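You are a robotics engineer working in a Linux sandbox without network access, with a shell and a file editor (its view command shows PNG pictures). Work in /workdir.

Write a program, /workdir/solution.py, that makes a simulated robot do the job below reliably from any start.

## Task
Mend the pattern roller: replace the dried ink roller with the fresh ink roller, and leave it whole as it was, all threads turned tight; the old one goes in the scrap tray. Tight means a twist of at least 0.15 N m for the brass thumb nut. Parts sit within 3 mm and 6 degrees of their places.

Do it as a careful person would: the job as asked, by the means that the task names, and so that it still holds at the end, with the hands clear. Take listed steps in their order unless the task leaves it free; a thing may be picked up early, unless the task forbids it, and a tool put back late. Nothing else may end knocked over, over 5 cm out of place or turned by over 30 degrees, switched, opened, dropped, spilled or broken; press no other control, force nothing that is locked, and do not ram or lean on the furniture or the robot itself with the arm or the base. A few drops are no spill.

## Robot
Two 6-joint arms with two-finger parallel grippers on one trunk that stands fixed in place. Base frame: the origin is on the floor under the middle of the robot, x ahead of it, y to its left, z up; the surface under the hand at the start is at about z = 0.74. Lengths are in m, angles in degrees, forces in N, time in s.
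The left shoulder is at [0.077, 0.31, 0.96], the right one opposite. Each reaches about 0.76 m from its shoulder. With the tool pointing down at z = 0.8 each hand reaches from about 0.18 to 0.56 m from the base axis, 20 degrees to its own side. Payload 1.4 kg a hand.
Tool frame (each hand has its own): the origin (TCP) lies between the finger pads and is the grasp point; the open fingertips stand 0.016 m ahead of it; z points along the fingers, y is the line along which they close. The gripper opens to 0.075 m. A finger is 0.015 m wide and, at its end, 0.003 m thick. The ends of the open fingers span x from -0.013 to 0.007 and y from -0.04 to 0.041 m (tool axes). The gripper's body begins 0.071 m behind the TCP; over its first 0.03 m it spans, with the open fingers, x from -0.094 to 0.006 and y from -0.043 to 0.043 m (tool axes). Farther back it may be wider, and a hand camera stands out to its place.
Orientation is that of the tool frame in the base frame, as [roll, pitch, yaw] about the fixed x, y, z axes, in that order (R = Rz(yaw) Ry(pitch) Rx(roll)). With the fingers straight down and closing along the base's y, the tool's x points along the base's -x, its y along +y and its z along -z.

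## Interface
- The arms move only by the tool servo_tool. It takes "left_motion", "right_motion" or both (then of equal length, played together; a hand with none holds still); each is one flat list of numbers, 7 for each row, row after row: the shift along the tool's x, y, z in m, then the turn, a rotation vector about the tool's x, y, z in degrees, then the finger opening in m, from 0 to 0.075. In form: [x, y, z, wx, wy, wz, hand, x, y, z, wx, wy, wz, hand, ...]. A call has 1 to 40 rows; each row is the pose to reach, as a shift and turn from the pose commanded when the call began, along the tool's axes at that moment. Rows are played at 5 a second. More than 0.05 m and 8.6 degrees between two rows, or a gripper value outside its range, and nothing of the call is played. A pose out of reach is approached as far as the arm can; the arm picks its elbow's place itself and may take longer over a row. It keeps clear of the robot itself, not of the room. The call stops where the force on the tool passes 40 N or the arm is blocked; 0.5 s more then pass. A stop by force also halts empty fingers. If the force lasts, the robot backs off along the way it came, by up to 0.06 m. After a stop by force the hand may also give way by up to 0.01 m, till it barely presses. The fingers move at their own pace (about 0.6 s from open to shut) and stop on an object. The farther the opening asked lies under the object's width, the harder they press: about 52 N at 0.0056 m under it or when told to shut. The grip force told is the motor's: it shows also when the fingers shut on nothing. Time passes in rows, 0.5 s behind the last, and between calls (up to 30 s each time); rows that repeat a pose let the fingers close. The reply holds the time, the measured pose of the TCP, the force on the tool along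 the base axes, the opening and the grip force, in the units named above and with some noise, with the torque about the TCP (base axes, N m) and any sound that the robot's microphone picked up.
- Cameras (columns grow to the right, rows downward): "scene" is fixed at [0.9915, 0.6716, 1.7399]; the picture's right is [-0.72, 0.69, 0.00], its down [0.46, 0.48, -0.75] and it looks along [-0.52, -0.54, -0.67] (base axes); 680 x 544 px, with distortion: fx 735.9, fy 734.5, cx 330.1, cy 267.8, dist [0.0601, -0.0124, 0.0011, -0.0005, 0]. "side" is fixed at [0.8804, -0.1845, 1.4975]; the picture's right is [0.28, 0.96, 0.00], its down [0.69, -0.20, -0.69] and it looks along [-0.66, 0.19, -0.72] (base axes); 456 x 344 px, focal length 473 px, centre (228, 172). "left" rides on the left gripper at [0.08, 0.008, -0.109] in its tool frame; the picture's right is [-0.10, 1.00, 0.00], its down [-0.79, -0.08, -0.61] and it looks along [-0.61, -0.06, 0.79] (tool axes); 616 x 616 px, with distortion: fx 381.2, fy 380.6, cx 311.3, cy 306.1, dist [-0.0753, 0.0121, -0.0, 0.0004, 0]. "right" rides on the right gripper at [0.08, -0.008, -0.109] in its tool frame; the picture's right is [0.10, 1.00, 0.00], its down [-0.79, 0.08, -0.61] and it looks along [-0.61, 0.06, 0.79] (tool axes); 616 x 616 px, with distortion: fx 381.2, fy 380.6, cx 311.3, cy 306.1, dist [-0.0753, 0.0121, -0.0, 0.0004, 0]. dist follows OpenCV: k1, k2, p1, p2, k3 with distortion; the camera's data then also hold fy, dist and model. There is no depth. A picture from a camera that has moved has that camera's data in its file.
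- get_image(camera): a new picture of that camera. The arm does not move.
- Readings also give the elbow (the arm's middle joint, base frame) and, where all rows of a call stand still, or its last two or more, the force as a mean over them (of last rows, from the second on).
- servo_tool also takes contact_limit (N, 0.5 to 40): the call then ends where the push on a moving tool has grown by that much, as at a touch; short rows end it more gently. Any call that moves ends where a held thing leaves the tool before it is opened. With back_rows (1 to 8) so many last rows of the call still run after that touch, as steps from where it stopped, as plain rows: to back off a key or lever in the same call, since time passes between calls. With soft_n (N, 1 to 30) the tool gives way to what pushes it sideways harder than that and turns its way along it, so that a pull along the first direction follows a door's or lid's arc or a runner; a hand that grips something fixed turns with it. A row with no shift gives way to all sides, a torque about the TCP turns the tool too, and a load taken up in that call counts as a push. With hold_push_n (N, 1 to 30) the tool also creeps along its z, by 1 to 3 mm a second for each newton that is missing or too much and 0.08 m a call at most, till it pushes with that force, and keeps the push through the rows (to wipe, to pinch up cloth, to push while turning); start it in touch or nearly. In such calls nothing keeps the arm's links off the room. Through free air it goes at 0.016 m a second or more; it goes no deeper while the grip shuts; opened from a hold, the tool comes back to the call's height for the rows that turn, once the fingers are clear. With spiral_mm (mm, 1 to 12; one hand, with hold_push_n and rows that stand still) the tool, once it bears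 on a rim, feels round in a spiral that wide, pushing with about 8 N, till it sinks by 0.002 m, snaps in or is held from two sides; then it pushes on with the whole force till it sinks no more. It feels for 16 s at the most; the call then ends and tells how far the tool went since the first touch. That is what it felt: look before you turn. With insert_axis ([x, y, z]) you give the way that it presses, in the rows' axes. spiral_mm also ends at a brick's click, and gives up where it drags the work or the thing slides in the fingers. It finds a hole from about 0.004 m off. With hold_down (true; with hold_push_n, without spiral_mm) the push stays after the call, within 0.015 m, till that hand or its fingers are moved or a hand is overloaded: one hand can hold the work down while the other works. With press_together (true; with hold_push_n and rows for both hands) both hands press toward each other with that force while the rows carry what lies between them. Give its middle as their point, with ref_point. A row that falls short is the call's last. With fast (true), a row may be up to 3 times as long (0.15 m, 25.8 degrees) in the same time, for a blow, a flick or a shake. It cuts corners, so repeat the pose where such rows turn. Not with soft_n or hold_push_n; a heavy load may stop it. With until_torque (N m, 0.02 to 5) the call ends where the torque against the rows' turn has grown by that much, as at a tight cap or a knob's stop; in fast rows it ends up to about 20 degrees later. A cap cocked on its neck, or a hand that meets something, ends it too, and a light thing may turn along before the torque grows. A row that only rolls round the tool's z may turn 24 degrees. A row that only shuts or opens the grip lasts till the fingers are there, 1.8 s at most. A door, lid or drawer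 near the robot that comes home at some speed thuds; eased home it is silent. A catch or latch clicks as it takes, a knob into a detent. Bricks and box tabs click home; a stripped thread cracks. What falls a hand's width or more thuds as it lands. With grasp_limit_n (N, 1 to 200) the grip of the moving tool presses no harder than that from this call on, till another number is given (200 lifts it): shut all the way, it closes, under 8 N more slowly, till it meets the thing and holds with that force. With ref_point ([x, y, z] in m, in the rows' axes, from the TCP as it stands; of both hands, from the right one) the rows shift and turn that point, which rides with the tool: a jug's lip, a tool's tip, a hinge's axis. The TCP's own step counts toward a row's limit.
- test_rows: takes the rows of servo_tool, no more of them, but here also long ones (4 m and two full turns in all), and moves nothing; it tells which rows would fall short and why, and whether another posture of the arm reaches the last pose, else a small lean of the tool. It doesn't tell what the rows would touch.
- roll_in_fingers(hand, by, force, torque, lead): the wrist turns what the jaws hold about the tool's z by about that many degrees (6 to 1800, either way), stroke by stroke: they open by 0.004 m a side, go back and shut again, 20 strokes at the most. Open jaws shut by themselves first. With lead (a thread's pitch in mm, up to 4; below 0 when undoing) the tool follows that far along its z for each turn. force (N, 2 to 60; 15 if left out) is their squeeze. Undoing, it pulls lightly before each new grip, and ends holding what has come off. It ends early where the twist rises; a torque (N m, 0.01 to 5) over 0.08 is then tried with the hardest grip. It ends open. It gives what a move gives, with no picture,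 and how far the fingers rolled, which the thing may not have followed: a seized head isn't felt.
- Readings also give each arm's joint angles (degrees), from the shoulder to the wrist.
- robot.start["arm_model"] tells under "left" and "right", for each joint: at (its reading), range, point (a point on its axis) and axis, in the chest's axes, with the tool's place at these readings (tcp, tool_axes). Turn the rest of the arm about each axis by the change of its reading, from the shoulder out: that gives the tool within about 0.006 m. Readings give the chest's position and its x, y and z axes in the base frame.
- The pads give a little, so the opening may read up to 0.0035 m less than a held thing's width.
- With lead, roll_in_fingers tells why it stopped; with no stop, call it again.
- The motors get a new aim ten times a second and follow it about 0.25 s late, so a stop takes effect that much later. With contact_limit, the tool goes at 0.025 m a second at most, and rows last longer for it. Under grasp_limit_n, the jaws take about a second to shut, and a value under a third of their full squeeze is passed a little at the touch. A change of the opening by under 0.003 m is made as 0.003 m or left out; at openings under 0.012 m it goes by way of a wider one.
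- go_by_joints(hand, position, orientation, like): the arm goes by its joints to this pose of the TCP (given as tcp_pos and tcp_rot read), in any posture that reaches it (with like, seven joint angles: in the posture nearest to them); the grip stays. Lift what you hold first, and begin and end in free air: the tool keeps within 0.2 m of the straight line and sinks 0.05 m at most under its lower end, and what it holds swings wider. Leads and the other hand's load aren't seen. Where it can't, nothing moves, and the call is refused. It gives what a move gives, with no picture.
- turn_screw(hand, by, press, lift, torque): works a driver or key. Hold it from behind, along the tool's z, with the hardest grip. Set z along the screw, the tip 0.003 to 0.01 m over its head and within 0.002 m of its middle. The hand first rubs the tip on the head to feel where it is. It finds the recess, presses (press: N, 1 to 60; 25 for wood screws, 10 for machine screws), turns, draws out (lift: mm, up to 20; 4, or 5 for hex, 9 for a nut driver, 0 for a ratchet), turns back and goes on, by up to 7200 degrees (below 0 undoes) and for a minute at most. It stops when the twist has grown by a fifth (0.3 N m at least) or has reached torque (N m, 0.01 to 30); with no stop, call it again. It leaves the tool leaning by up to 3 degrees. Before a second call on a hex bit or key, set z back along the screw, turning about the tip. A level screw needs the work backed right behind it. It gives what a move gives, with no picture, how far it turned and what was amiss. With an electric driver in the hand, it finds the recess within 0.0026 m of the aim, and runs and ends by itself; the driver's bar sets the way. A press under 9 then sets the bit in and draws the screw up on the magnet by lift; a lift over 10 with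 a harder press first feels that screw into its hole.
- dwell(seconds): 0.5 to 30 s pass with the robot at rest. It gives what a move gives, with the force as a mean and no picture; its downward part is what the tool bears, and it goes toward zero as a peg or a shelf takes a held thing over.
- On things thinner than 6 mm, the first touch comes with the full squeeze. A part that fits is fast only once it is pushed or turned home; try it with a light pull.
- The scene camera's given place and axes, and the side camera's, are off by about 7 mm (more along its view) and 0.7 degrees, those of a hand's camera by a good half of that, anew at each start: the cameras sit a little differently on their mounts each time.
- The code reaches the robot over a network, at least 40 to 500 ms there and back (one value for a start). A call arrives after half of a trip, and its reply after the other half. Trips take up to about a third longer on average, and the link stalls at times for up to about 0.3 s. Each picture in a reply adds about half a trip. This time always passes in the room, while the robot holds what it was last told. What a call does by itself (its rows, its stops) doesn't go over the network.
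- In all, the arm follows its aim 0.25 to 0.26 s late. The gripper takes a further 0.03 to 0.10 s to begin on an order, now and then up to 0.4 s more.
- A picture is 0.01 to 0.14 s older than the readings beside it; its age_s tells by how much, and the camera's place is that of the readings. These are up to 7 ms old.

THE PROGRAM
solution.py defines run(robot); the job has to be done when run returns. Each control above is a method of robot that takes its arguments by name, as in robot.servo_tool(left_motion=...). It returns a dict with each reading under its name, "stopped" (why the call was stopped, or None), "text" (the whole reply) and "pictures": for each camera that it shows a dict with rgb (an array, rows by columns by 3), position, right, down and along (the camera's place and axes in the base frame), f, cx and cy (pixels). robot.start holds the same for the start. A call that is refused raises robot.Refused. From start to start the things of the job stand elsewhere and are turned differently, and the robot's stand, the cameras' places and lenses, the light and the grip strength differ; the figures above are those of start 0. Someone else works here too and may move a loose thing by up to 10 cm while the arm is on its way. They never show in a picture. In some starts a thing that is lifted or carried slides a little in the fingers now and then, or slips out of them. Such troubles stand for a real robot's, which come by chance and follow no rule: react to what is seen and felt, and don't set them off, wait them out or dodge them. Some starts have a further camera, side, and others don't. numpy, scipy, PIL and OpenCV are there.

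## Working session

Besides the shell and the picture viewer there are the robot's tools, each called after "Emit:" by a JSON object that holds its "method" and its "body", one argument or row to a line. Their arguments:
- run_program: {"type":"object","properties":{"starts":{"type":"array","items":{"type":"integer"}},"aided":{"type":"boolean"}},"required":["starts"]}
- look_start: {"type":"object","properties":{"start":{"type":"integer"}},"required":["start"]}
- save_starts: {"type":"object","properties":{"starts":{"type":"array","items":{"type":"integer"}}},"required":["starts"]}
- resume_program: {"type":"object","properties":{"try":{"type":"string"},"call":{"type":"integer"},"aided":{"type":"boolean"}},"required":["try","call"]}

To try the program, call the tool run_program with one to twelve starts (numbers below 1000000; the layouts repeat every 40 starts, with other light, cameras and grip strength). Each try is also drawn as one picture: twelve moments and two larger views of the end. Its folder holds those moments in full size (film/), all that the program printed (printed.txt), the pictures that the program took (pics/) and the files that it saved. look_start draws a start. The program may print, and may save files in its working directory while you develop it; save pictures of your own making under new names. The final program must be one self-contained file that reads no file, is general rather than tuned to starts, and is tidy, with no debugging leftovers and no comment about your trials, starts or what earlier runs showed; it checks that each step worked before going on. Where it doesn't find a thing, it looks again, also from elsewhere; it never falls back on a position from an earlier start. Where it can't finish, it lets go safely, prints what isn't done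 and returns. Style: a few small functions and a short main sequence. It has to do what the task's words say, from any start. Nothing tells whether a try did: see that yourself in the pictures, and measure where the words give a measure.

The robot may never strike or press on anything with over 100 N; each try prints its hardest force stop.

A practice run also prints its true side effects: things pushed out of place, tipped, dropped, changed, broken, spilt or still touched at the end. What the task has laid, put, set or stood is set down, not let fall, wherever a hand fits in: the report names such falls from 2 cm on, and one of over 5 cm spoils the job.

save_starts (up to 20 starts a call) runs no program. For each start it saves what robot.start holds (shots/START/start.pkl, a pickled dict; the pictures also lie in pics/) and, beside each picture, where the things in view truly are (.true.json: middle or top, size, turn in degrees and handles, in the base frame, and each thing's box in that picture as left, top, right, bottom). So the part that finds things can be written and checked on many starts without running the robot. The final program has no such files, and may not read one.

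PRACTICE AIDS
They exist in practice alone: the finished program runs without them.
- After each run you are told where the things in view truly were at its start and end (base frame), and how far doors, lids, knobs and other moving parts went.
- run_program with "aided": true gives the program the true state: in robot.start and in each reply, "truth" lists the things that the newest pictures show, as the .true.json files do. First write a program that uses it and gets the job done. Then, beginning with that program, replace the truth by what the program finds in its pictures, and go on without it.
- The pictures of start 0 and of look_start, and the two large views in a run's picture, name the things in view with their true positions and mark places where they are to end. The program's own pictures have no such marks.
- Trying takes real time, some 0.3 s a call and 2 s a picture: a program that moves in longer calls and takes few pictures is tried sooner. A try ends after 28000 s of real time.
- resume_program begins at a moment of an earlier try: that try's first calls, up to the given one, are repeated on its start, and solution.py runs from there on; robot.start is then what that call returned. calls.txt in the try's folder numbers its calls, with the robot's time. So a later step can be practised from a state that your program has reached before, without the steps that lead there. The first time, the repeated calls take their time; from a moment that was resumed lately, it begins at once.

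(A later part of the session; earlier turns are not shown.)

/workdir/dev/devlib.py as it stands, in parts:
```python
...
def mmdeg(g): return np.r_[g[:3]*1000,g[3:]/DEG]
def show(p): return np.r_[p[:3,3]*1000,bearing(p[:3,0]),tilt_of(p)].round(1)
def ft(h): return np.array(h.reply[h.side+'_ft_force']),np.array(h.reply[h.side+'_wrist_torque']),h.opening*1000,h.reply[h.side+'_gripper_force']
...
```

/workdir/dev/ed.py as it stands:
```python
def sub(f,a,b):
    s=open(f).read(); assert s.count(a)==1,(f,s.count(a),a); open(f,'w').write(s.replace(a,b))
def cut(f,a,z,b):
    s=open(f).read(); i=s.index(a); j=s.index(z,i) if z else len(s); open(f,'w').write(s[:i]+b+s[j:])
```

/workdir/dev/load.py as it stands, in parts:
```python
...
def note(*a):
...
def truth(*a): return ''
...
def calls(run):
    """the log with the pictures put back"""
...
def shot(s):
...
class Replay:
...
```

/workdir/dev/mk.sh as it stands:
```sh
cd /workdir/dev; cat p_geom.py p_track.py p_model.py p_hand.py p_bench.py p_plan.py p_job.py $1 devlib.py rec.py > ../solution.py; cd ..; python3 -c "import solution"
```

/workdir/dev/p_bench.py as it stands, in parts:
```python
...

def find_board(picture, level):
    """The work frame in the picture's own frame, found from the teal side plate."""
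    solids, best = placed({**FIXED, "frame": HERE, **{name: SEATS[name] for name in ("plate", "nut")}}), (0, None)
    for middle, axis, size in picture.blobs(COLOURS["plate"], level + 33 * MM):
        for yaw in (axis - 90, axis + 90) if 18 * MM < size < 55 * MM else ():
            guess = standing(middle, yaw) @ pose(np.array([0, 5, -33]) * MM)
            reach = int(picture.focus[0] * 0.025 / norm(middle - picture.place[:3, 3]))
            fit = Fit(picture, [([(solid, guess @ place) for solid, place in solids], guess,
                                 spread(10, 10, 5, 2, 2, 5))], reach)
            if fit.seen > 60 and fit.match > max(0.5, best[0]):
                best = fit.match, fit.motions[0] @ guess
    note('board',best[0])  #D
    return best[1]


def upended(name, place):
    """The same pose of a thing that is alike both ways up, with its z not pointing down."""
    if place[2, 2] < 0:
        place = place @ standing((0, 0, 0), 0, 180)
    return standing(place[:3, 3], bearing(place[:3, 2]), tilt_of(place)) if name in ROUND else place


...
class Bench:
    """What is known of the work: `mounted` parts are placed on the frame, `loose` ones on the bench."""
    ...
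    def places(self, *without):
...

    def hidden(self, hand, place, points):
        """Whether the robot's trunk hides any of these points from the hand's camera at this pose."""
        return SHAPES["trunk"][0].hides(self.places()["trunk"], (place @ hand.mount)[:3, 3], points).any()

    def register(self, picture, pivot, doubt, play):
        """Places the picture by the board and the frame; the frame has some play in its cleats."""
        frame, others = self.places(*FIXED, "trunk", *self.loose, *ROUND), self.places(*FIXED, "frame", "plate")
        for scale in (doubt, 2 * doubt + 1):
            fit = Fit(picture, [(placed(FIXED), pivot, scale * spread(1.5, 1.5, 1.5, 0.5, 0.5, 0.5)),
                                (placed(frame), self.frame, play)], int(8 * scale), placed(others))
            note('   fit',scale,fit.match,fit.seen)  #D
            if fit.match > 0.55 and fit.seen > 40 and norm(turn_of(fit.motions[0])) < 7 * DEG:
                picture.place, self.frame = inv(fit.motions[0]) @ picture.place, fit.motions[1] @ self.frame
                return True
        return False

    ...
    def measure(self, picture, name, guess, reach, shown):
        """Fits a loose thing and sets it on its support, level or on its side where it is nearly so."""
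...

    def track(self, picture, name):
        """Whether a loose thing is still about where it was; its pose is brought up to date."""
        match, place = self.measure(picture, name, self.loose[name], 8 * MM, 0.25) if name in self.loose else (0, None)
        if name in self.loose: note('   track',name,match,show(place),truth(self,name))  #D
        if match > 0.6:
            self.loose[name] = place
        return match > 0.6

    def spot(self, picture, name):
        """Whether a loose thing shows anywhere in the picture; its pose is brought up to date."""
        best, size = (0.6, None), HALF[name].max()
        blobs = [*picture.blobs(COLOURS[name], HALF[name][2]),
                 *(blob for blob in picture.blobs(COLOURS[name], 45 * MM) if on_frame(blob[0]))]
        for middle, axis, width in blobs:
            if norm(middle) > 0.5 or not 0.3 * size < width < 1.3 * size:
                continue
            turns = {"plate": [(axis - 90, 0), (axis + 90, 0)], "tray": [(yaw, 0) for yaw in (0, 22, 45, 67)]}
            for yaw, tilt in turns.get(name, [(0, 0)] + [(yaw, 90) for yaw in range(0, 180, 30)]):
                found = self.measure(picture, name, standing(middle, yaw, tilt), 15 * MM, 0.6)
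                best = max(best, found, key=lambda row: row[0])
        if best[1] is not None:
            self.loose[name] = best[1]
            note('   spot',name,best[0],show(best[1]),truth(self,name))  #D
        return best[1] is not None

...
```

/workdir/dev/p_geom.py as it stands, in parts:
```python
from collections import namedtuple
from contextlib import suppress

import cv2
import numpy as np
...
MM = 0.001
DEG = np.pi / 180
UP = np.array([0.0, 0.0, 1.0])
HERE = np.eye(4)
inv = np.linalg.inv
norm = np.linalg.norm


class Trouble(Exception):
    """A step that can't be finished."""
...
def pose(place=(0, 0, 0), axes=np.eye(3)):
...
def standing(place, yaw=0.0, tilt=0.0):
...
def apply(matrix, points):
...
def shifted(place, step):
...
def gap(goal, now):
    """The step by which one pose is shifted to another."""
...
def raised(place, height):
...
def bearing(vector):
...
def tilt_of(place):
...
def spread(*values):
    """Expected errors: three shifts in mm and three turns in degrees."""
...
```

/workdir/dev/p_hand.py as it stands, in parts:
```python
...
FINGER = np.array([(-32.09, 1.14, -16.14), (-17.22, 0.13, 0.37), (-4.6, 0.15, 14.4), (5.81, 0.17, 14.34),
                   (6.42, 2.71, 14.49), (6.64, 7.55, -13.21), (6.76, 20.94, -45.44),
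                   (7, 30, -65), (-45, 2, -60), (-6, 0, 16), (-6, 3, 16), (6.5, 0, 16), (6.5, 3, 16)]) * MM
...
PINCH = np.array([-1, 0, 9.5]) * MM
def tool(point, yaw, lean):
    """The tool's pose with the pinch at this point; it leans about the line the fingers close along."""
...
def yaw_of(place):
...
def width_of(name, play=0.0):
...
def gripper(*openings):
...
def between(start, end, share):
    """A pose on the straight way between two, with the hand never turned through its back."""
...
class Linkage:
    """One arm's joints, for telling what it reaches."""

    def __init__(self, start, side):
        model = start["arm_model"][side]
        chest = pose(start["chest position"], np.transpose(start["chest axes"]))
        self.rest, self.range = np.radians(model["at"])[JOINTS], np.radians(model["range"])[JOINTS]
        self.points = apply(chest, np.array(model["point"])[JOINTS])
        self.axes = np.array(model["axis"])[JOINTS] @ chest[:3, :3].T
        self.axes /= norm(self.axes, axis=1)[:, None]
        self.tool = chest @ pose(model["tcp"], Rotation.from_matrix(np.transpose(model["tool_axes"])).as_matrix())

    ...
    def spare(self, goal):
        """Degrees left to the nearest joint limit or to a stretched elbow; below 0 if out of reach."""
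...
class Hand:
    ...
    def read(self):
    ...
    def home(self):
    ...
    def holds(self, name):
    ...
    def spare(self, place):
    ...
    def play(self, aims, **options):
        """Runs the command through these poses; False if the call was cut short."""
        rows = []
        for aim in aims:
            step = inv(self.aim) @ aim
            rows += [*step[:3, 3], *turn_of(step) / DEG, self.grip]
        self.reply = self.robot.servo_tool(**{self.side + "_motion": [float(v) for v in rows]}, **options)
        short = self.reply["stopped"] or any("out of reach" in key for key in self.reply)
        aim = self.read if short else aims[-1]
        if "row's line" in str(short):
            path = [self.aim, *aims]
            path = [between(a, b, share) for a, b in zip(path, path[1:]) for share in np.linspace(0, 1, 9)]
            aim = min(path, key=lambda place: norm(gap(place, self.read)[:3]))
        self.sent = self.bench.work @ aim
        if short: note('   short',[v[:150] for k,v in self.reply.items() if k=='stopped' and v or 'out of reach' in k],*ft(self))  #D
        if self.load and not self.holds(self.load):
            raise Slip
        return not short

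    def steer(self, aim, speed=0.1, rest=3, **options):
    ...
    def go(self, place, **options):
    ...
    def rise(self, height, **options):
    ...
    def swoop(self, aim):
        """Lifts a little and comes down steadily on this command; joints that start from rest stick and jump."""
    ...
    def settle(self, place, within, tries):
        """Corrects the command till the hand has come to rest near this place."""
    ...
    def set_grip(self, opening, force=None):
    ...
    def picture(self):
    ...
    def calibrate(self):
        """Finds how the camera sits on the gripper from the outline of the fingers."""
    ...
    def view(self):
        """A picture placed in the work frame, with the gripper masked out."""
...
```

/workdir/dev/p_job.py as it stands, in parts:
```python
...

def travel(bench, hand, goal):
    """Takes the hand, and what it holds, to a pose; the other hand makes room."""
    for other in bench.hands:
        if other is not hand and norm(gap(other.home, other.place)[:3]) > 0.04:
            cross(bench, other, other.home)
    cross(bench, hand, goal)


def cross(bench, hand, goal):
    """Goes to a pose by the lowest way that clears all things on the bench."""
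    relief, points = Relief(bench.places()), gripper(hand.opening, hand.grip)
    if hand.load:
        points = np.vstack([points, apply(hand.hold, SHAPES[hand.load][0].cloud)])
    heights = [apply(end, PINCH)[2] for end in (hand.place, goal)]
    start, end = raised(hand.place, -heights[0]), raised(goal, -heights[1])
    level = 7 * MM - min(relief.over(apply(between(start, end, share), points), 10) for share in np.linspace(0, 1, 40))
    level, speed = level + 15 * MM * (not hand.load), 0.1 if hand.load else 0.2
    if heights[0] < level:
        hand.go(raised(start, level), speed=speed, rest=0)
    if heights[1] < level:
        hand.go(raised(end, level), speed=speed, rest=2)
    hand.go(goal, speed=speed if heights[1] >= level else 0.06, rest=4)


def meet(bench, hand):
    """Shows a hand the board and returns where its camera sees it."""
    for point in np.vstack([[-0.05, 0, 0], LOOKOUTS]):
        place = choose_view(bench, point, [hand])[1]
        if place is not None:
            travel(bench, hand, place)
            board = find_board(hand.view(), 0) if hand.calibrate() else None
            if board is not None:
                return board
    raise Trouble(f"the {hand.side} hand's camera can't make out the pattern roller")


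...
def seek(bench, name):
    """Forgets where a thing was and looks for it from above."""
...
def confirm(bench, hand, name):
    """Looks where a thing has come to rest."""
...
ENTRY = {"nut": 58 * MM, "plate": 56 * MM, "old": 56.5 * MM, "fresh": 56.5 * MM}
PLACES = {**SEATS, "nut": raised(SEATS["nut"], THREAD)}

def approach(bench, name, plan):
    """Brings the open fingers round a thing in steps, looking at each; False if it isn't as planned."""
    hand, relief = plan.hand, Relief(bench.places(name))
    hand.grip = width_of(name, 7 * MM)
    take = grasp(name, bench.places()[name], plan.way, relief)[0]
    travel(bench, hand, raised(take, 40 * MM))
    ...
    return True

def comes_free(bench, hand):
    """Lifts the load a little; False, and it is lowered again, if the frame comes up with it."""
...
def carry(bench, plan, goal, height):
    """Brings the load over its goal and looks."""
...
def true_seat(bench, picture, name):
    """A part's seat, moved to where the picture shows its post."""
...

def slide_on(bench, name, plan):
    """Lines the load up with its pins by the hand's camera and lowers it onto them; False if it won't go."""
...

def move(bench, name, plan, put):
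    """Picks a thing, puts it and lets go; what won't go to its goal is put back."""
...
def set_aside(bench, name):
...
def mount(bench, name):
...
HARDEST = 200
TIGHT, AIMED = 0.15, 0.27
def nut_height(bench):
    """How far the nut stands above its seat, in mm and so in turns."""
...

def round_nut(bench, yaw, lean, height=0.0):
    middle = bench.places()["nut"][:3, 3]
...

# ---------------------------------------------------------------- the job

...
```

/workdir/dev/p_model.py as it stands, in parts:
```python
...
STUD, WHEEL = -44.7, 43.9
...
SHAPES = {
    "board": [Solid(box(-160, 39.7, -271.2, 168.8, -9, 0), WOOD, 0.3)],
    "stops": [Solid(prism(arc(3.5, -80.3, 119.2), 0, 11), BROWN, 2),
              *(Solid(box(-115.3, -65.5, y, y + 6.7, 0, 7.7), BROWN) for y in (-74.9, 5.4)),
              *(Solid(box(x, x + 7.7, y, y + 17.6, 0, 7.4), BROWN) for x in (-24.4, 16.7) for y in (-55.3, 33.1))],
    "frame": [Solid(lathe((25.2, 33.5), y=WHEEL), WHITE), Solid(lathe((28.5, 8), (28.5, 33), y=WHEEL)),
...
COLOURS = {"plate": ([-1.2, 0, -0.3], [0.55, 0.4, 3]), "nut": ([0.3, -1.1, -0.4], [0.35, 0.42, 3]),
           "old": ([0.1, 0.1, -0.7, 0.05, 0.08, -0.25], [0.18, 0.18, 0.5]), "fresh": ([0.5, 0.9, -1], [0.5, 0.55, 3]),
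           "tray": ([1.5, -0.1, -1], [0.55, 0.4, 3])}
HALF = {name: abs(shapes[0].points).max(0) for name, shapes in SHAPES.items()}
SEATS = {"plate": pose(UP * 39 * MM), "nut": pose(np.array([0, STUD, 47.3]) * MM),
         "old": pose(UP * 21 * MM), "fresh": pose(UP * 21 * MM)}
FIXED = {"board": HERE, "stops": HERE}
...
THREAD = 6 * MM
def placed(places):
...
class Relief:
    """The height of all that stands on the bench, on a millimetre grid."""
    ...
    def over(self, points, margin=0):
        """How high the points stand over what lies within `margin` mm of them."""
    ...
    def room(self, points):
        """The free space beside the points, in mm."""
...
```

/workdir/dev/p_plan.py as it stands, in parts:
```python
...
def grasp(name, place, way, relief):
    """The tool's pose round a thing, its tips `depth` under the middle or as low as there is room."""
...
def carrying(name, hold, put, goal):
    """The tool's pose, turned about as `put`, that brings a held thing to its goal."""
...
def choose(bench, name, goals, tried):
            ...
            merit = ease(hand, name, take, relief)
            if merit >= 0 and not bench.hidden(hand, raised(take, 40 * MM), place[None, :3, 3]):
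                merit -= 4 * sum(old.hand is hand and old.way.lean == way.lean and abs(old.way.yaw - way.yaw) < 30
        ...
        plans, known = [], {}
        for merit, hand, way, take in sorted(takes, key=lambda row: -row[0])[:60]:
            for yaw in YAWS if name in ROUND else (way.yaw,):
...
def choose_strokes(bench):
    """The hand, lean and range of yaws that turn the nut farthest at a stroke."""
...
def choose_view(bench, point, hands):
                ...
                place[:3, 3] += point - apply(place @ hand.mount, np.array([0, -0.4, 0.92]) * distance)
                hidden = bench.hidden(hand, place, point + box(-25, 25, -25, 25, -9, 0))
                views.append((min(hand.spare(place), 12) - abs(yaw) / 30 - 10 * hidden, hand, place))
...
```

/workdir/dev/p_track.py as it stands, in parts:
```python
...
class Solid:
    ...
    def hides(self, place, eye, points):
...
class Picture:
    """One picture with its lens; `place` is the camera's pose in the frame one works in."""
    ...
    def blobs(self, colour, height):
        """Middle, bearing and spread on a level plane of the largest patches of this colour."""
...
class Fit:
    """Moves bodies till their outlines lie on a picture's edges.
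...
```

```bash
cd /workdir/dev && grep -h 'plan fresh' ../runs/017_*/notes.txt | cut -c1-140; python3 - <<'E'
from ed import *
# track: a thing believed to be tilted is also tried upright
cut('p_bench.py','    def track(self','    def spot(self','''    def track(self, picture, name):
        """Whether a loose thing is still about where it was; its pose is brought up to date."""
        if name not in self.loose:
            return False
        last = self.loose[name]
        guesses = [last] + [standing(last[:3, 3], bearing(last[:3, 0]))] * int(tilt_of(last) > 20)
        match, place = max((self.measure(picture, name, guess, 8 * MM, 0.25) for guess in guesses), key=first)
        note('   track',name,match,show(place),truth(self,name))  #D
        if match > 0.6:
            self.loose[name] = place
        return match > 0.6

''')
sub('p_geom.py','''from contextlib import suppress
''','''from contextlib import suppress
from operator import itemgetter
''')
sub('p_geom.py','''norm = np.linalg.norm
''','''norm = np.linalg.norm
first = itemgetter(0)
''')
import re
for f in ('p_bench.py','p_plan.py'):
    s=open(f).read().replace('key=lambda row: row[0]','key=first').replace('key=lambda row: -row[0])','key=first, reverse=True)'); open(f,'w').write(s)
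cut('p_bench.py','def find_board','def upended','''def board_guesses(picture, level):
    """Where the work frame may lie, going by patches of the side plate's and the nut's colour."""
    for middle, axis, size in picture.blobs(COLOURS["plate"], level + 33 * MM):
        for yaw in (axis - 90, axis + 90) if 18 * MM < size < 55 * MM else ():
            yield standing(middle, yaw) @ pose(np.array([0, 5, -33]) * MM)
    for middle, _, size in picture.blobs(COLOURS["nut"], level + SEATS["nut"][2, 3]):
        if 3 * MM < size < 10 * MM:
            yield pose(middle - SEATS["nut"][:3, 3])


def find_board(picture, level):
    """The work frame in the picture's own frame, or None."""
    solids, best = placed({**FIXED, "frame": HERE, "plate": SEATS["plate"], "nut": SEATS["nut"]}), (0.5, None)
    for guess in board_guesses(picture, level):
        reach = int(picture.focus[0] * 0.025 / norm(guess[:3, 3] - picture.place[:3, 3]))
        fit = Fit(picture, [([(solid, guess @ place) for solid, place in solids], guess,
                             spread(10, 10, 5, 2, 2, 5))], reach)
        if fit.seen > 150:
            best = max(best, (fit.match, fit.motions[0] @ guess), key=first)
    note('board',best[0])  #D
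    return best[1]


''')
cut('p_bench.py','    def hidden(self','    def register','''    def hidden(self, eye, points, names=("trunk",)):
        """Whether the things named hide any of these points from a camera at this pose."""
        solids = placed({name: self.places()[name] for name in names})
        return any(solid.hides(place, eye[:3, 3], points).any() for solid, place in solids if not solid.hollow)

''')
sub('p_plan.py','bench.hidden(hand, raised(take, 40 * MM), place[None, :3, 3])','bench.hidden(raised(take, 40 * MM) @ hand.mount, place[None, :3, 3])')
sub('p_plan.py','bench.hidden(hand, place, point +','bench.hidden(place @ hand.mount, point +')
E
cat > t37.py <<'E'
from load import *
import sys
# find_board on the first hand pictures of the runs
for d in sorted(glob.glob('/workdir/runs/01[5-8]*')):
    run=os.path.basename(d); L=calls(run); K=pickle.load(open(d+'/kept.pkl','rb')); R=Replay(L[0][2]); b=Bench(R); b.work=K[0]['work']; out=[]
    for c,(n,kw,r) in enumerate(L[:32 if '76' in run else 10]):
        if n=='get_image' and L[c-1][0]=='get_image' and L[c-2][0]!='get_image' and kw['camera'] in('left','right'):
            h=b.hands[kw['camera']=='right']; h.reply=L[c-2][2]; R.next=L[c-1][2]['pictures'][h.side]; h.calibrate(); R.next=r['pictures'][h.side]; pic=h.view()
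            ms=[]; _F=Fit.__init__
            def init(s,*a,**k): _F(s,*a,**k); ms.append((round(float(s.match),2),int(s.seen)))
            Fit.__init__=init; t=time.time(); p=find_board(pic,0); Fit.__init__=_F
            out.append('%d%s %s n%d %s %.0fs'%(c,h.side[0],sorted(ms)[::-1][:3],len(ms),None if p is None else mmdeg(gap(p,HERE)).round(0)[[0,1,2,5]],time.time()-t))
    print(run,*out,sep='\n    ')
E
OMP_NUM_THREADS=1 python3 t37.py
```

```text
214 422s plan fresh left [-83.29  29.     7.     0.   -28.    28.08] put -130.00 28.00 [-60.   70.   12.7   0.    0. ] (38,)
239 467s plan fresh left [-90.  15.   5.   0.  15.   0.] put -90.00 15.00 [ 0.1 -0.6 21.   0.9  0. ] (46,)
193 386s plan fresh left [  3.19 -28.     7.     0.    36.    24.69] put -50.00 36.00 [-60.   70.   12.7   0.    0. ] (32,)
199 401s plan fresh left [ -1.05 -28.     7.     0.    36.    23.91] put -50.00 36.00 [-60.   70.   12.7   0.    0. ] (22,)
220 437s plan fresh left [  0.49 -28.     7.     0.    36.    24.9 ] put -50.00 36.00 [-60.   70.   12.7   0.    0. ] (25,)
236 468s plan fresh left [ 0.21  0.    7.    0.    0.   90.  ] put -10.00 0.00 [-60.   70.   12.7   0.    0. ] (16,)
261 528s plan fresh left [ -0.26 -28.     7.     0.    36.    30.76] put -50.00 36.00 [-60.   70.   12.7   0.    0. ] (23,)
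277 564s plan fresh left [-0.12  0.    7.    0.    0.   90.  ] put -10.00 0.00 [-60.   70.   12.7   0.    0. ] (17,)
306 628s plan fresh left [  0.57 -28.     7.     0.    36.    27.74] put -50.00 36.00 [-60.   70.   12.7   0.    0. ] (24,)
312 641s plan fresh left [  0.14 -28.     7.     0.    36.    23.19] put -50.00 36.00 [-60.   70.   12.7   0.    0. ] (17,)
338 689s plan fresh left [-90.  15.   5.   0.  15.   0.] put -90.00 15.00 [-0.1 -0.5 21.   0.2  0. ] (46,)
204 376s plan fresh left [ -6.4  -28.     7.     0.    36.    22.58] put -10.00 36.00 [-60.   70.   12.7   0.    0. ] (33,)
230 420s plan fresh left [-90.  15.   5.   0.  15.   0.] put -90.00 15.00 [ 0.3 -0.2 21.  -0.   0. ] (46,)
216 467s plan fresh left [ -6.57  29.     7.     0.   -28.    33.44] put 70.00 28.00 [-60.   70.   12.7   0.    0. ] (36,)
241 517s plan fresh left [-90.  15.   5.   0.  15.   0.] put -90.00 15.00 [ 0.2 -0.3 21.   0.6  0. ] (46,)
015_start1
    4l [(0.79, 858), (0.79, 857), (0.29, 282)] n3 [-3.  0. -2. -2.] 1s
    9r [(0.79, 758), (0.79, 757), (0.24, 290)] n3 [  8. -13.   0.   2.] 1s
015_start18
    4l [(0.82, 795), (0.82, 794), (0.27, 286)] n3 [10. -2.  2.  1.] 1s
    9r [(0.84, 868), (0.84, 868), (0.24, 264)] n3 [6. 2. 2. 1.] 1s
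015_start23
    4l [(0.85, 853), (0.85, 853), (0.25, 274)] n3 [ 11. -21.   2.   3.] 1s
    9r [(0.83, 786), (0.83, 785), (0.25, 276)] n3 [ 19. -11.   3.   3.] 1s
015_start3
    4l [(0.84, 818), (0.84, 817), (0.23, 259)] n3 [ 13. -23.   3.  -1.] 1s
    9r [(0.86, 866), (0.86, 865), (0.26, 270)] n3 [ 13. -30.   1.  -2.] 1s
016_start18
    4l [(0.82, 803), (0.82, 802), (0.27, 287)] n3 [ 9. -3.  2.  1.] 1s
    9r [(0.85, 877), (0.85, 877), (0.25, 268)] n3 [6. 1. 2. 0.] 1s
016_start23
    4l [(0.85, 858), (0.85, 858), (0.24, 279)] n3 [ 11. -21.   2.   3.] 1s
    9r [(0.84, 790), (0.84, 790), (0.25, 277)] n3 [ 19. -12.   3.   3.] 1s
016_start35
    4l [(0.8, 863), (0.8, 862), (0.29, 284)] n3 [10. -8. -1. -4.] 1s
    9r [(0.8, 817), (0.8, 812), (0.25, 282)] n4 [12.  8.  6. -0.] 1s
016_start8
    4l [(0.83, 827), (0.83, 827), (0.25, 281)] n3 [ 2. -0. -1.  2.] 1s
    9r [(0.85, 899), (0.85, 899), (0.25, 272)] n3 [ 9.  6.  3. -1.] 1s
017_start15
    4l [(0.82, 906), (0.82, 905), (0.28, 278)] n3 [ 15. -12.   2.  -2.] 1s
    9r [(0.81, 782), (0.81, 782), (0.26, 279)] n3 [ 8. 26. 13.  2.] 1s
017_start23
    4l [(0.84, 845), (0.84, 845), (0.24, 271)] n3 [ 11. -21.   2.   3.] 1s
    9r [(0.83, 778), (0.83, 777), (0.24, 266)] n3 [ 19. -12.   4.   3.] 1s
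017_start27
    4l [(0.83, 834), (0.83, 834), (0.23, 304)] n3 [-3. -9.  0.  6.] 1s
    9r [(0.82, 835), (0.82, 831), (0.25, 309)] n3 [ -1. -12.   3.   1.] 1s
017_start31
    4l [(0.76, 779), (0.76, 777), (0.22, 262)] n3 [ 0. -4. -1. -4.] 1s
    9r [(0.81, 915), (0.81, 914), (0.25, 271)] n3 [ 7. -3.  2. -1.] 1s
018_start42
    4l [(0.83, 858), (0.83, 857), (0.25, 286)] n3 [-8. -2. -0.  2.] 1s
    9r [(0.81, 832), (0.8, 830), (0.24, 307)] n3 [-10.  25.   8.  -1.] 1s
018_start44
    4l [(0.83, 914), (0.82, 911), (0.29, 293)] n3 [-2. -8.  6.  0.] 1s
    9r [(0.83, 961), (0.82, 957), (0.25, 270)] n3 [-7. 11. -0. -1.] 1s
018_start49
    4l [(0.83, 833), (0.83, 831), (0.27, 302)] n4 [ 13. -42.   7.  -1.] 1s
    9r [(0.87, 975), (0.87, 973), (0.27, 294)] n3 [ -0. -21.  -1.   2.] 1s
018_start51
    4l [(0.85, 859), (0.85, 859), (0.24, 267)] n3 [  8. -10.   2.   2.] 1s
    9r [(0.82, 796), (0.82, 794), (0.11, 135)] n3 [ 8. -9.  3. -3.] 1s
018_start53
    4l [(0.81, 885), (0.81, 882), (0.29, 276)] n4 [15.  8.  5.  0.] 1s
    9r [(0.81, 798), (0.8, 797), (0.19, 238)] n3 [ 2. 22.  3.  2.] 1s
018_start61
    4l [(0.87, 935), (0.87, 935), (0.35, 349)] n3 [ -6. -27.   4.  -2.] 1s
    9r [(0.78, 763), (0.25, 295)] n2 [ 0. -3. 11.  3.] 1s
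018_start69
    4l [(0.81, 833), (0.81, 832), (0.26, 271)] n3 [ 20. -14.   2.  -1.] 1s
    9r [(0.75, 744), (0.75, 740), (0.23, 244)] n3 [11.  5. 11.  3.] 1s
018_start76
    4l [(0.81, 889), (0.8, 887), (0.34, 322)] n3 [11.  1.  2. -3.] 1s
    9r [(0.72, 735)] n1 [ 4.  2. -2. -3.] 0s
    12r [(0.71, 726)] n1 [ 5.  1. -1. -3.] 0s
    15r [(0.78, 420)] n1 [19.  0. -4. -4.] 0s
    18r [] n0 None 0s
    21r [(0.64, 467)] n1 [13. -8. -5. -3.] 0s
    24r [] n0 None 0s
    29r [] n0 None 0s
```

```bash
cd /workdir/dev && python3 - <<'E'
from ed import *
sub('p_hand.py','''        self.points = apply(chest,''','''        self.range[-1, 0] += 15 * DEG
        self.points = apply(chest,''')
sub('p_hand.py','''    """One arm's joints, for telling what it reaches."""''','''    """One arm's joints, for telling what it reaches; the hand is never rolled fully backwards."""''')
sub('p_hand.py','''False if the call was cut short."""''','''False if the call was cut short or the hand stayed behind."""''')
sub('p_hand.py','''        return not short
''','''        return not short and norm(gap(aim, self.read)[:3]) < 20 * MM
''')
cut('p_job.py','def travel','def meet','''def travel(bench, hand, goal):
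    """Takes the hand, and what it holds, to a pose, by way of its home if need be; the other hand makes room."""
    for other in bench.hands:
        if other is not hand and norm(gap(other.home, other.place)[:3]) > 0.04:
            cross(bench, other, other.home)
    return cross(bench, hand, goal) or cross(bench, hand, hand.home) and cross(bench, hand, goal)


def cross(bench, hand, goal):
    """Goes to a pose by the lowest way that clears all things on the bench; False if the hand didn't get there."""
    relief, points = Relief(bench.places()), gripper(hand.opening, hand.grip)
    if hand.load:
        points = np.vstack([points, apply(hand.hold, SHAPES[hand.load][0].cloud)])
    heights = [apply(end, PINCH)[2] for end in (hand.place, goal)]
    start, end = raised(hand.place, -heights[0]), raised(goal, -heights[1])
    level = 7 * MM - min(relief.over(apply(between(start, end, share), points), 10) for share in np.linspace(0, 1, 40))
    level, speed = level + 15 * MM * (not hand.load), 0.1 if hand.load else 0.2
    if heights[0] < level:
        hand.go(raised(start, level), speed=speed, rest=0)
    if heights[1] >= level:
        return hand.go(goal, speed=speed, rest=4)
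    return hand.go(raised(end, level), speed=speed, rest=2) and hand.go(goal, speed=0.06, rest=4)


''')
cut('p_job.py','def approach','def comes_free','''def missing(bench, picture, name):
    """Whether a loose thing is not where it was, though that place is in plain view."""
    if name not in bench.loose or bench.track(picture, name):
        return False
    return not bench.hidden(picture.place, bench.loose[name][None, :3, 3], bench.places(name, "board"))


def approach(bench, name, plan):
    """Brings the open fingers round a thing in steps, looking at each; False if it isn't as planned."""
    hand, relief, planned = plan.hand, Relief(bench.places(name)), bench.places()[name]
    hand.grip = width_of(name, 7 * MM)
    take = grasp(name, planned, plan.way, relief)[0]
    if not travel(bench, hand, raised(take, 40 * MM)):
        return False
    for height in (2 * HALF[name][2] + 8 * MM, 0, None):
        if missing(bench, bench.look(hand), name) and height is not None:
            seek(bench, name)
            return False
        last, (take, depth) = take, grasp(name, bench.places()[name], plan.way, relief)
        change, tipped = gap(take, last), abs(tilt_of(bench.places()[name]) - tilt_of(planned))
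        if norm(change[:3]) > 15 * MM or norm(change[3:]) > 20 * DEG or tipped > 12 or min(depth, hand.spare(take)) < 0:
            note('   replan',mmdeg(change),tipped,depth*1000,hand.spare(take))  #D
            return False
        if height is not None and not hand.go(raised(take, height), speed=0.025, contact_limit=12):
            hand.rise(30 * MM)
            return False
    hand.settle(take, 1.3 * MM, 4)
    return True


''')
cut('p_job.py','def slide_on','def move(','''def lower(bench, hand, offsets):
    """Lowers the load while it makes headway, as the joints' friction may feel like a touch; True once it is home."""
    for count in range(4):
        before = offsets()[:, 2].max()
        hand.rise(-before - 6 * MM, speed=0.012, contact_limit=9 if count else 6)
        bench.look(hand)
        height = offsets()[:, 2].max()
        note('lowered',offsets()[0]*1000,offsets()[1]*1000,*ft(hand),truth(bench,hand.load),truth(bench,'frame'))  #D
        if height < 1.2 * MM or count and before - height < 1 * MM:
            break
    return height < 2 * MM


def slide_on(bench, name, plan):
    """Lines the load up with its pins by the hand's camera and lowers it onto them; False if it won't go."""
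    hand, lead = plan.hand, UP * (ENTRY[name] + 3 * MM - PLACES[name][2, 3])
    seat = true_seat(bench, carry(bench, plan, bench.frame @ PLACES[name], lead[2] + 11 * MM), name)
    holes = np.array([[0, y * (name == "plate"), -HALF[name][2]] for y in (STUD * MM, WHEEL * MM)])

    def miss():
        return gap(pose(lead) @ carrying(name, hand.hold, plan.put, bench.frame @ seat), hand.place)

    def offsets():
        return apply(hand.place @ hand.hold, holes) - apply(bench.frame @ seat, holes)

    aim = shifted(hand.aim, miss())
    for count in range(1, 21):
        if norm(gap(aim, hand.aim)[:3]) > 40 * MM or norm(gap(aim, hand.aim)[3:]) > 20 * DEG:
            break
        hand.swoop(aim)
        bench.look(hand)
        note('  align',mmdeg(miss()),norm((offsets() - lead)[:, :2], axis=1)*1000,truth(bench,hand.load))  #D
        aim = shifted(aim, miss() * max(1 / count, 0.4))
        if norm((offsets() - lead)[:, :2], axis=1).max() < (0.6 + 0.05 * count) * MM:
            if lower(bench, hand, offsets):
                return True
            shift = np.clip(lead[:2] - offsets()[:, :2].mean(0) / 2, -0.9 * MM, 0.9 * MM) - lead[:2]
            lead[:2] += shift
            aim = pose([*shift, 0]) @ aim
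            hand.rise(lead[2] - offsets()[:, 2].min(), speed=0.02, rest=0)
    return False


''')
cut('p_job.py','def round_nut','# ---------------------------------------------------------------- the job','''class Winder:
    """The hand that turns the nut, in strokes between two yaws; its error is measured along the stroke."""

    def __init__(self, bench):
        self.bench, self.errors = bench, {}
        self.hand, self.lean, (self.low, self.high) = choose_strokes(bench)

    def place(self, yaw, height=0.0):
        middle = self.bench.places()["nut"][:3, 3]
        place = tool(middle, yaw, self.lean)
        return raised(place, height + middle[2] - 2.8 * MM - apply(place, FINGER)[:, 2].min())

    def error(self, yaw):
        yaws, errors = zip(*sorted(self.errors.items()))
        return np.array([np.interp(yaw, yaws, values) for values in np.transpose(errors)])

    def look(self, yaw):
        self.bench.look(self.hand)
        self.errors[yaw] = self.hand.error

    def swing(self, end, height=0.0, rest=0, **options):
        """Turns the hand about the nut."""
        hand, start = self.hand, yaw_of(shifted(self.hand.aim, self.hand.error))
        yaws = np.linspace(start, end, 2 + int(abs(end - start) // (20 if options.get("fast") else 7.5)))
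        free = hand.play([shifted(self.place(yaw, height), -self.error(yaw)) for yaw in [*yaws[1:], *[end] * rest]],
                         **options)
        hand.error = self.error(yaw_of(hand.place))
        return free

    def reach(self, *yaws):
        """Comes down over the nut with open fingers, and turns through these yaws, looking at each."""
        self.hand.grip = width_of("nut", 9 * MM)
        if not travel(self.bench, self.hand, self.place(yaws[0], 30 * MM)):
            raise Trouble("the hand can't get over the thumb nut")
        self.look(yaws[0])
        self.hand.go(self.place(yaws[0], 10 * MM), speed=0.04)
        for yaw in yaws:
            self.swing(yaw, 10 * MM, rest=2)
            self.look(yaw)

    def grip(self, yaw, squeeze):
        self.hand.go(self.place(yaw), speed=0.025, rest=2)
        self.hand.settle(self.place(yaw), 1.8 * MM, 2)
        self.hand.set_grip(0, squeeze)
        return self.hand.holds("nut")

    def swing_back(self, yaw):
        self.swing(yaw, 1.5 * MM, rest=3, fast=True)
        self.look(yaw)

    def leave(self):
        """Lifts the open fingers and looks; True if the nut is on its stud."""
        self.hand.rise(25 * MM, speed=0.05)
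        confirm(self.bench, self.hand, "nut")
        return "nut" in self.bench.mounted

    def wind(self, turns):
        """Turns the nut in strokes, up or, till it bears, down; True if it is then still on its stud."""
        bench, hand = self.bench, self.hand
        strokes = int(np.ceil(abs(turns) * 360 / (self.high - self.low)))
        start = self.low if turns > 0 else self.high
        end = start + turns * 360 / strokes
        self.reach(*np.linspace(end, start, 4))
        note('errors',*[mmdeg(e).round(1) for y,e in sorted(self.errors.items())])  #D
        for count in range(strokes):
            if count:
                self.swing_back(start)
            held = self.grip(start, HARDEST if turns > 0 else 25)
            before = ft(hand)  #D
            free = held and self.swing(end, **({} if turns > 0 else {"until_torque": TIGHT}))
            height = nut_height(bench) + (yaw_of(hand.place) - start) / 360
            note('stroke',yaw_of(hand.place),*before,'->',*ft(hand),height,truth(bench,'nut'))  #D
            bench.mounted["nut"] = raised(SEATS["nut"], np.clip(height * MM, 0, THREAD))
            done = not hand.holds("nut") or turns < 0 and not free and height < 1.5
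            hand.set_grip(width_of("nut", 9 * MM))
            if done:
                break
        return self.leave()

    def twists(self, span, height=0.0):
        """Turns clockwise in small steps and gives the torque after each."""
        for yaw in np.arange(self.high - 3, max(self.low, self.high - span), -3):
            self.swing(yaw, height, rest=2)
            note('  twist',float(yaw),yaw_of(self.hand.place),*ft(self.hand))  #D
            yield self.hand.torque

    def tighten(self):
        """Turns the seated nut on with the hardest grip; returns the twist it bore, less the joints' friction."""
        self.reach(self.high)
        friction, best = max(np.mean(list(self.twists(21, 4 * MM))[1:]), 0), 0
        for _ in range(3):
            self.swing_back(self.high)
            readings = [0, 0]
            for torque in self.twists(120) if self.grip(self.high, HARDEST) else ():
                readings.append(torque - friction)
                best = max(best, np.mean(readings[-3:]))
                if best > AIMED:
                    break
            self.hand.set_grip(width_of("nut", 9 * MM))
            if best > AIMED:
                break
        note('tight',friction,best,nut_height(self.bench))  #D
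        return best * self.leave()


def unscrew(bench):
    """Winds the nut off its thread; True if it is then seen to ride high on the stud."""
    return Winder(bench).wind(THREAD / MM + 0.6 - nut_height(bench)) and nut_height(bench) > 3.5


def fasten(bench):
    """Puts the nut on, winds it down and tightens it; it is put on anew if it doesn't take its thread."""
    for _ in range(5):
        mount(bench, "nut")
        winder = Winder(bench)
        if not winder.wind(-nut_height(bench) - 1.5):
            continue
        if nut_height(bench) > 4:
            set_aside(bench, "nut")
            continue
        twist_borne = winder.tighten()
        print(f"The thumb nut bears a twist of {twist_borne:.2f} N m.")
        if twist_borne > 1.4 * TIGHT:
            return
    raise Trouble("the thumb nut is not tight")


''')
E
sh mk.sh; cat t15.py; cat > t38.py <<'E'
from load import *
for s in range(40):
    st,T,W=shot(s); o=[]
    for c in ('scene','side'):
        if c not in st['pictures']: continue
        ms=[]; _F=Fit.__init__
        def init(s,*a,**k): _F(s,*a,**k); ms.append((round(float(s.match),2),int(s.seen)))
        Fit.__init__=init; p=find_board(Picture(st['pictures'][c]),.749); Fit.__init__=_F
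        o.append('%s %s %s'%(c,max(ms or [0]),None if p is None else mmdeg(gap(p,W)).round(0)[[0,1,2,5]]))
    print(s,*o)
E
OMP_NUM_THREADS=1 python3 t38.py
```

```text
from load import *
LOG=[]
import load; load.note=lambda *a: LOG.append(fmt(a))
for s in map(int,sys.argv[1:]):
    st,T,W=shot(s); t0=time.time(); LOG.clear()
    b=Bench(Replay(st)); b.work=W; b.robot.get_image=lambda camera:st; pic=b.overlook('scene'); o=[]
    for n in('fresh','tray'):
        if not b.spot(pic,n): o.append(n+' UNSEEN'); t=T[NAMES[n]]; b.loose[n]=standing(apply(inv(W),t['centre']),t['yaw']+90,t['tilt'])
    def mv(n,goals):
        p=choose(b,n,goals,[])
        if p is None: o.append(n+':NONE'); return
        b.mounted.pop(n,0); b.loose[n]=p.goal; o.append('%s:%s%d/%d>%d/%d%s%s%s'%(n[0],p.hand.side[0],p.way.yaw,p.way.lean,round(yaw_of(p.put)),p.way.last_lean,'@%d,%d'%tuple(p.goal[:2,3]*1000) if len(goals)>1 else '','a%d'%p.way.askew if p.way.askew else '',LOG[-1].split()[-1].replace(',','')))
    h,l,(a,c)=choose_strokes(b); o.append('%s%d:%d..%d'%(h.side[0],l,a,c))
    b.mounted['nut']=raised(SEATS['nut'],.006)
    mv('nut',resting_places(b,'nut')); mv('plate',resting_places(b,'plate')); mv('old',[pose(b.loose['tray'][:3,3]+UP*.005)])
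    if tilt_of(b.loose['fresh'])>6: mv('fresh',resting_places(b,'fresh'))
    mv('fresh',[SEATS['fresh']]); mv('plate',[SEATS['plate']]); mv('nut',[raised(SEATS['nut'],.006)])
    o.append(''.join('yn'[choose_view(b,np.array([-.05,0,0]),[h])[0] is None] for h in b.hands))
    print(s,' '.join(o),'%.0fs'%(time.time()-t0),flush=True)
0 scene (0.76, 444) [ -4. -15. -13.  -0.] side (0.78, 452) [-8. -2.  2. -0.]
1 scene (0.86, 891) [-3.  2. 12.  0.] side (0.71, 294) [ -3.   8. -11.   0.]
2 scene (0.8, 590) [-3. -7. -3.  0.] side (0.72, 299) [-8. -0. -6.  1.]
3 scene (0.76, 558) [-12.  12.   5.  -0.] side (0.78, 427) [11. -0. -5.  0.]
4 scene (0.8, 804) [-4. 18.  4. -1.] side (0.69, 415) [-2. -2. -4.  0.]
5 scene (0.88, 896) [ 9. 10. -0.  0.] side (0.81, 464) [-1. -7.  2. -1.]
6 scene (0.83, 791) [ 0. -4. -6. -0.] side (0.79, 348) [-2. 12.  2.  0.]
7 scene (0.87, 855) [ 4. -1.  1.  0.] side (0.74, 373) [-11.  17.  -2.   1.]
8 scene (0.82, 763) [ 3.  4. -2. -0.] side (0.79, 362) [-7.  1. -8. -0.]
9 scene (0.89, 939) [-3. -6. -4.  0.] side (0.69, 309) [ 2. -2. -6. -0.]
10 scene (0.8, 783) [ 1. -1. -3.  0.] side (0.81, 460) [-0. -8. -7.  0.]
11 scene (0.72, 759) [-10.  -3. -13.   0.] side (0.66, 255) [  3.   1. -12.   1.]
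12 scene (0.79, 601) [  5. -11.   1.   1.] side (0.71, 306) [-4.  2. -4. -0.]
13 scene (0.73, 498) [ -7.  -8. -15.  -0.] side (0.8, 447) [ -2.   4. -10.   0.]
14 scene (0.78, 560) [ 3. -1. -7.  1.] side (0.82, 460) [ 3.  4.  2. -0.]
15 scene (0.83, 799) [-13.   5. -10.  -0.] side (0.73, 312) [-3.  9. -7. -0.]
16 scene (0.87, 626) [-6. -8. -3. -0.] side (0.81, 503) [-11.   7.  -9.   0.]
17 scene (0.67, 456) [-24.   9.  -7.   0.] side (0.85, 440) [-2. -2. -2. -0.]
18 scene (0.78, 753) [-9. -2. -3.  0.] side (0.67, 297) [  3. -12.  -3.   0.]
19 scene (0.81, 789) [-5.  3. -8.  0.] side (0.61, 311) [11. -3. -5. -0.]
20 scene (0.81, 854) [ 4. -1.  2. -1.] side (0.45, 234) None
21 scene (0.78, 732) [-13.  -8.  -8.   0.] side (0.69, 307) [  3. -14.  -5.   0.]
22 scene (0.78, 761) [ 2. 11. -4.  0.] side (0.52, 273) [ 2. 10. -3.  1.]
23 scene (0.75, 535) [-16.  18.   1.  -0.] side (0.72, 436) [ 5.  8. -2.  0.]
24 scene (0.75, 508) [-21.  -6.   8.   0.] side (0.65, 278) [ -6.   2. -10.   0.]
25 scene (0.79, 542) [-12.   3.   0.   0.] side (0.74, 477) [-2. -3. -2.  0.]
26 scene (0.83, 766) [-1. -4. -8. -0.] side (0.74, 322) [ 0. -4. -4.  0.]
27 scene (0.79, 712) [ 4.  9. -5. -1.] side (0.77, 260) [ 1. -3. -4.  0.]
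28 scene (0.84, 841) [ -3.  -1. -11.   0.] side (0.76, 334) [-6. -3. -1.  1.]
29 scene (0.85, 847) [ -1.   1. -11.   1.] side (0.01, 3) None
30 scene (0.81, 805) [ -6. -15.  -2.   1.] side (0.68, 397) [ 1.  5. -5.  0.]
31 scene (0.81, 742) [-7.  5. -3.  0.] side (0.77, 315) [-3.  2. -8. -0.]
32 scene (0.89, 913) [-9. -3.  1.  0.] side (0.87, 497) [ 7.  3.  5. -0.]
33 scene (0.85, 803) [ -7. -15.   3.   0.] side (0.63, 273) [ 6.  0. -3.  0.]
34 scene (0.74, 520) [-12.   0.   0.  -0.] side (0.74, 426) [-3. -4. -6.  1.]
35 scene (0.83, 606) [-13.   5.  -2.  -0.] side (0.68, 261) [ 5.  7. -2. -0.]
36 scene (0.86, 844) [ 5. -2. -5.  0.] side (0.68, 339) [ 2.  8. -6.  1.]
37 scene (0.73, 663) [-13. -10.  -3.  -0.] side (0.7, 313) [-1. -1. -5.  0.]
38 scene (0.84, 846) [-3. -1.  4.  0.] side (0.71, 306) [ 7. -0. -2.  0.]
39 scene (0.75, 778) [-7.  1. -4. -1.] side (0.73, 349) [ 9.  2. -3. -0.]
```

```bash
cd /workdir/dev && (OMP_NUM_THREADS=1 python3 t15.py 15 23 27 31 18 35 > /tmp/a.txt & OMP_NUM_THREADS=1 python3 t15.py 1 6 13 21 30 36 > /tmp/b.txt; wait; cat /tmp/a.txt /tmp/b.txt)
```

```text
15 l15:-110..50 n:l-30/15>-30/15@-50,-110(43) p:l-90/15>-90/15@-90,-30(44) o:l-90/29>-90/29(42) f:l91/29>90/-28@-60,70a33(38) f:l-90/15>-90/15(46) p:l-90/15>-90/15(39) n:l-30/15>-30/15(43) yy 13s
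23 r15:-65..115 n:l-10/15>-10/15@-50,-110(43) p:l-90/15>-90/15@-90,-30(44) o:r90/22>90/22(44) f:l1/-28>-50/36@-60,70a25(31) f:l-90/15>-90/15(46) p:l-90/15>-90/15(39) n:l-10/15>-10/15(43) yy 12s
27 l15:-115..65 n:l-10/15>-10/15@-50,-110(43) p:l-90/15>-90/15@-90,-30(44) o:r90/22>90/22(43) f:l1/-28>10/36@-60,70a25(33) f:l-90/15>-90/15(46) p:l-90/15>-90/15(39) n:l-10/15>-10/15(43) yy 12s
31 l15:-115..65 n:l-10/15>-10/15@-50,-110(43) p:l-90/15>-90/15@-90,-30(44) o:l-90/22>-90/22(44) f:l0/29>70/-28@-60,70a33(37) f:l-90/15>-90/15(46) p:l-90/15>-90/15(39) n:l-10/15>-10/15(43) yy 11s
18 l15:-120..60 n:l-10/15>-10/15@-50,-110(43) p:l-90/15>-90/15@-90,-30(44) o:l-90/15>-90/15(43) f:l0/15>30/36@-40,100a9(47) f:l-90/15>-90/15(46) p:l-90/15>-90/15(39) n:l-10/15>-10/15(43) yy 14s
35 l29:-100..30 n:l-10/22>-10/22@-50,-110(41) p:l-90/22>-90/22@-90,-30(42) o:l-90/36>-70/36(40) f:l-90/22>-90/22(44) p:l-90/22>-90/22(37) n:l-10/22>-10/22(41) yy 13s
1 l29:-100..30 n:l-10/22>-10/22@-50,-110(41) p:l-90/22>-90/22@-90,-30(42) o:l-90/36>-70/36(40) f:l-90/22>-90/22(44) p:l-90/22>-90/22(37) n:l-10/22>-10/22(41) yy 12s
6 l29:-100..30 n:l-10/22>-10/22@-50,-110(41) p:l-90/22>-90/22@-90,-30(42) o:l-90/36>-70/36(40) f:l-90/22>-90/22(44) p:l-90/22>-90/22(37) n:l-10/22>-10/22(41) yy 11s
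13 l15:-110..50 n:l-30/15>-30/15@-50,-110(43) p:l-90/15>-90/15@-98,-30(37) o:l-90/29>-90/29(42) f:l10/15>-90/15(44) p:l-90/15>-90/15(39) n:l-30/15>-30/15(43) yy 11s
21 l29:-100..30 n:l-10/22>-10/22@-60,60(41) p:l-90/22>-90/22@-90,-19(42) o:l-90/36>-70/36(40) f:l-90/22>-90/22(44) p:l-90/22>-90/22(37) n:l-10/22>-10/22(41) yy 11s
30 l15:-110..50 n:l-30/15>-30/15@-50,-110(43) p:l-90/15>-90/15@-140,-30(38) o:l-90/29>-90/29(42) f:l-90/15>-90/15(46) p:l-90/15>-90/15(38) n:l-30/15>-30/15(43) yy 13s
36 l29:-100..30 n:l-10/22>-10/22@-50,-110(41) p:r90/36>90/36@-90,-19(19) o:l-90/36>-70/36(40) f:l-10/22>-90/22(39) p:l-90/22>-90/22(37) n:l-10/22>-10/22(41) yy 11s
```

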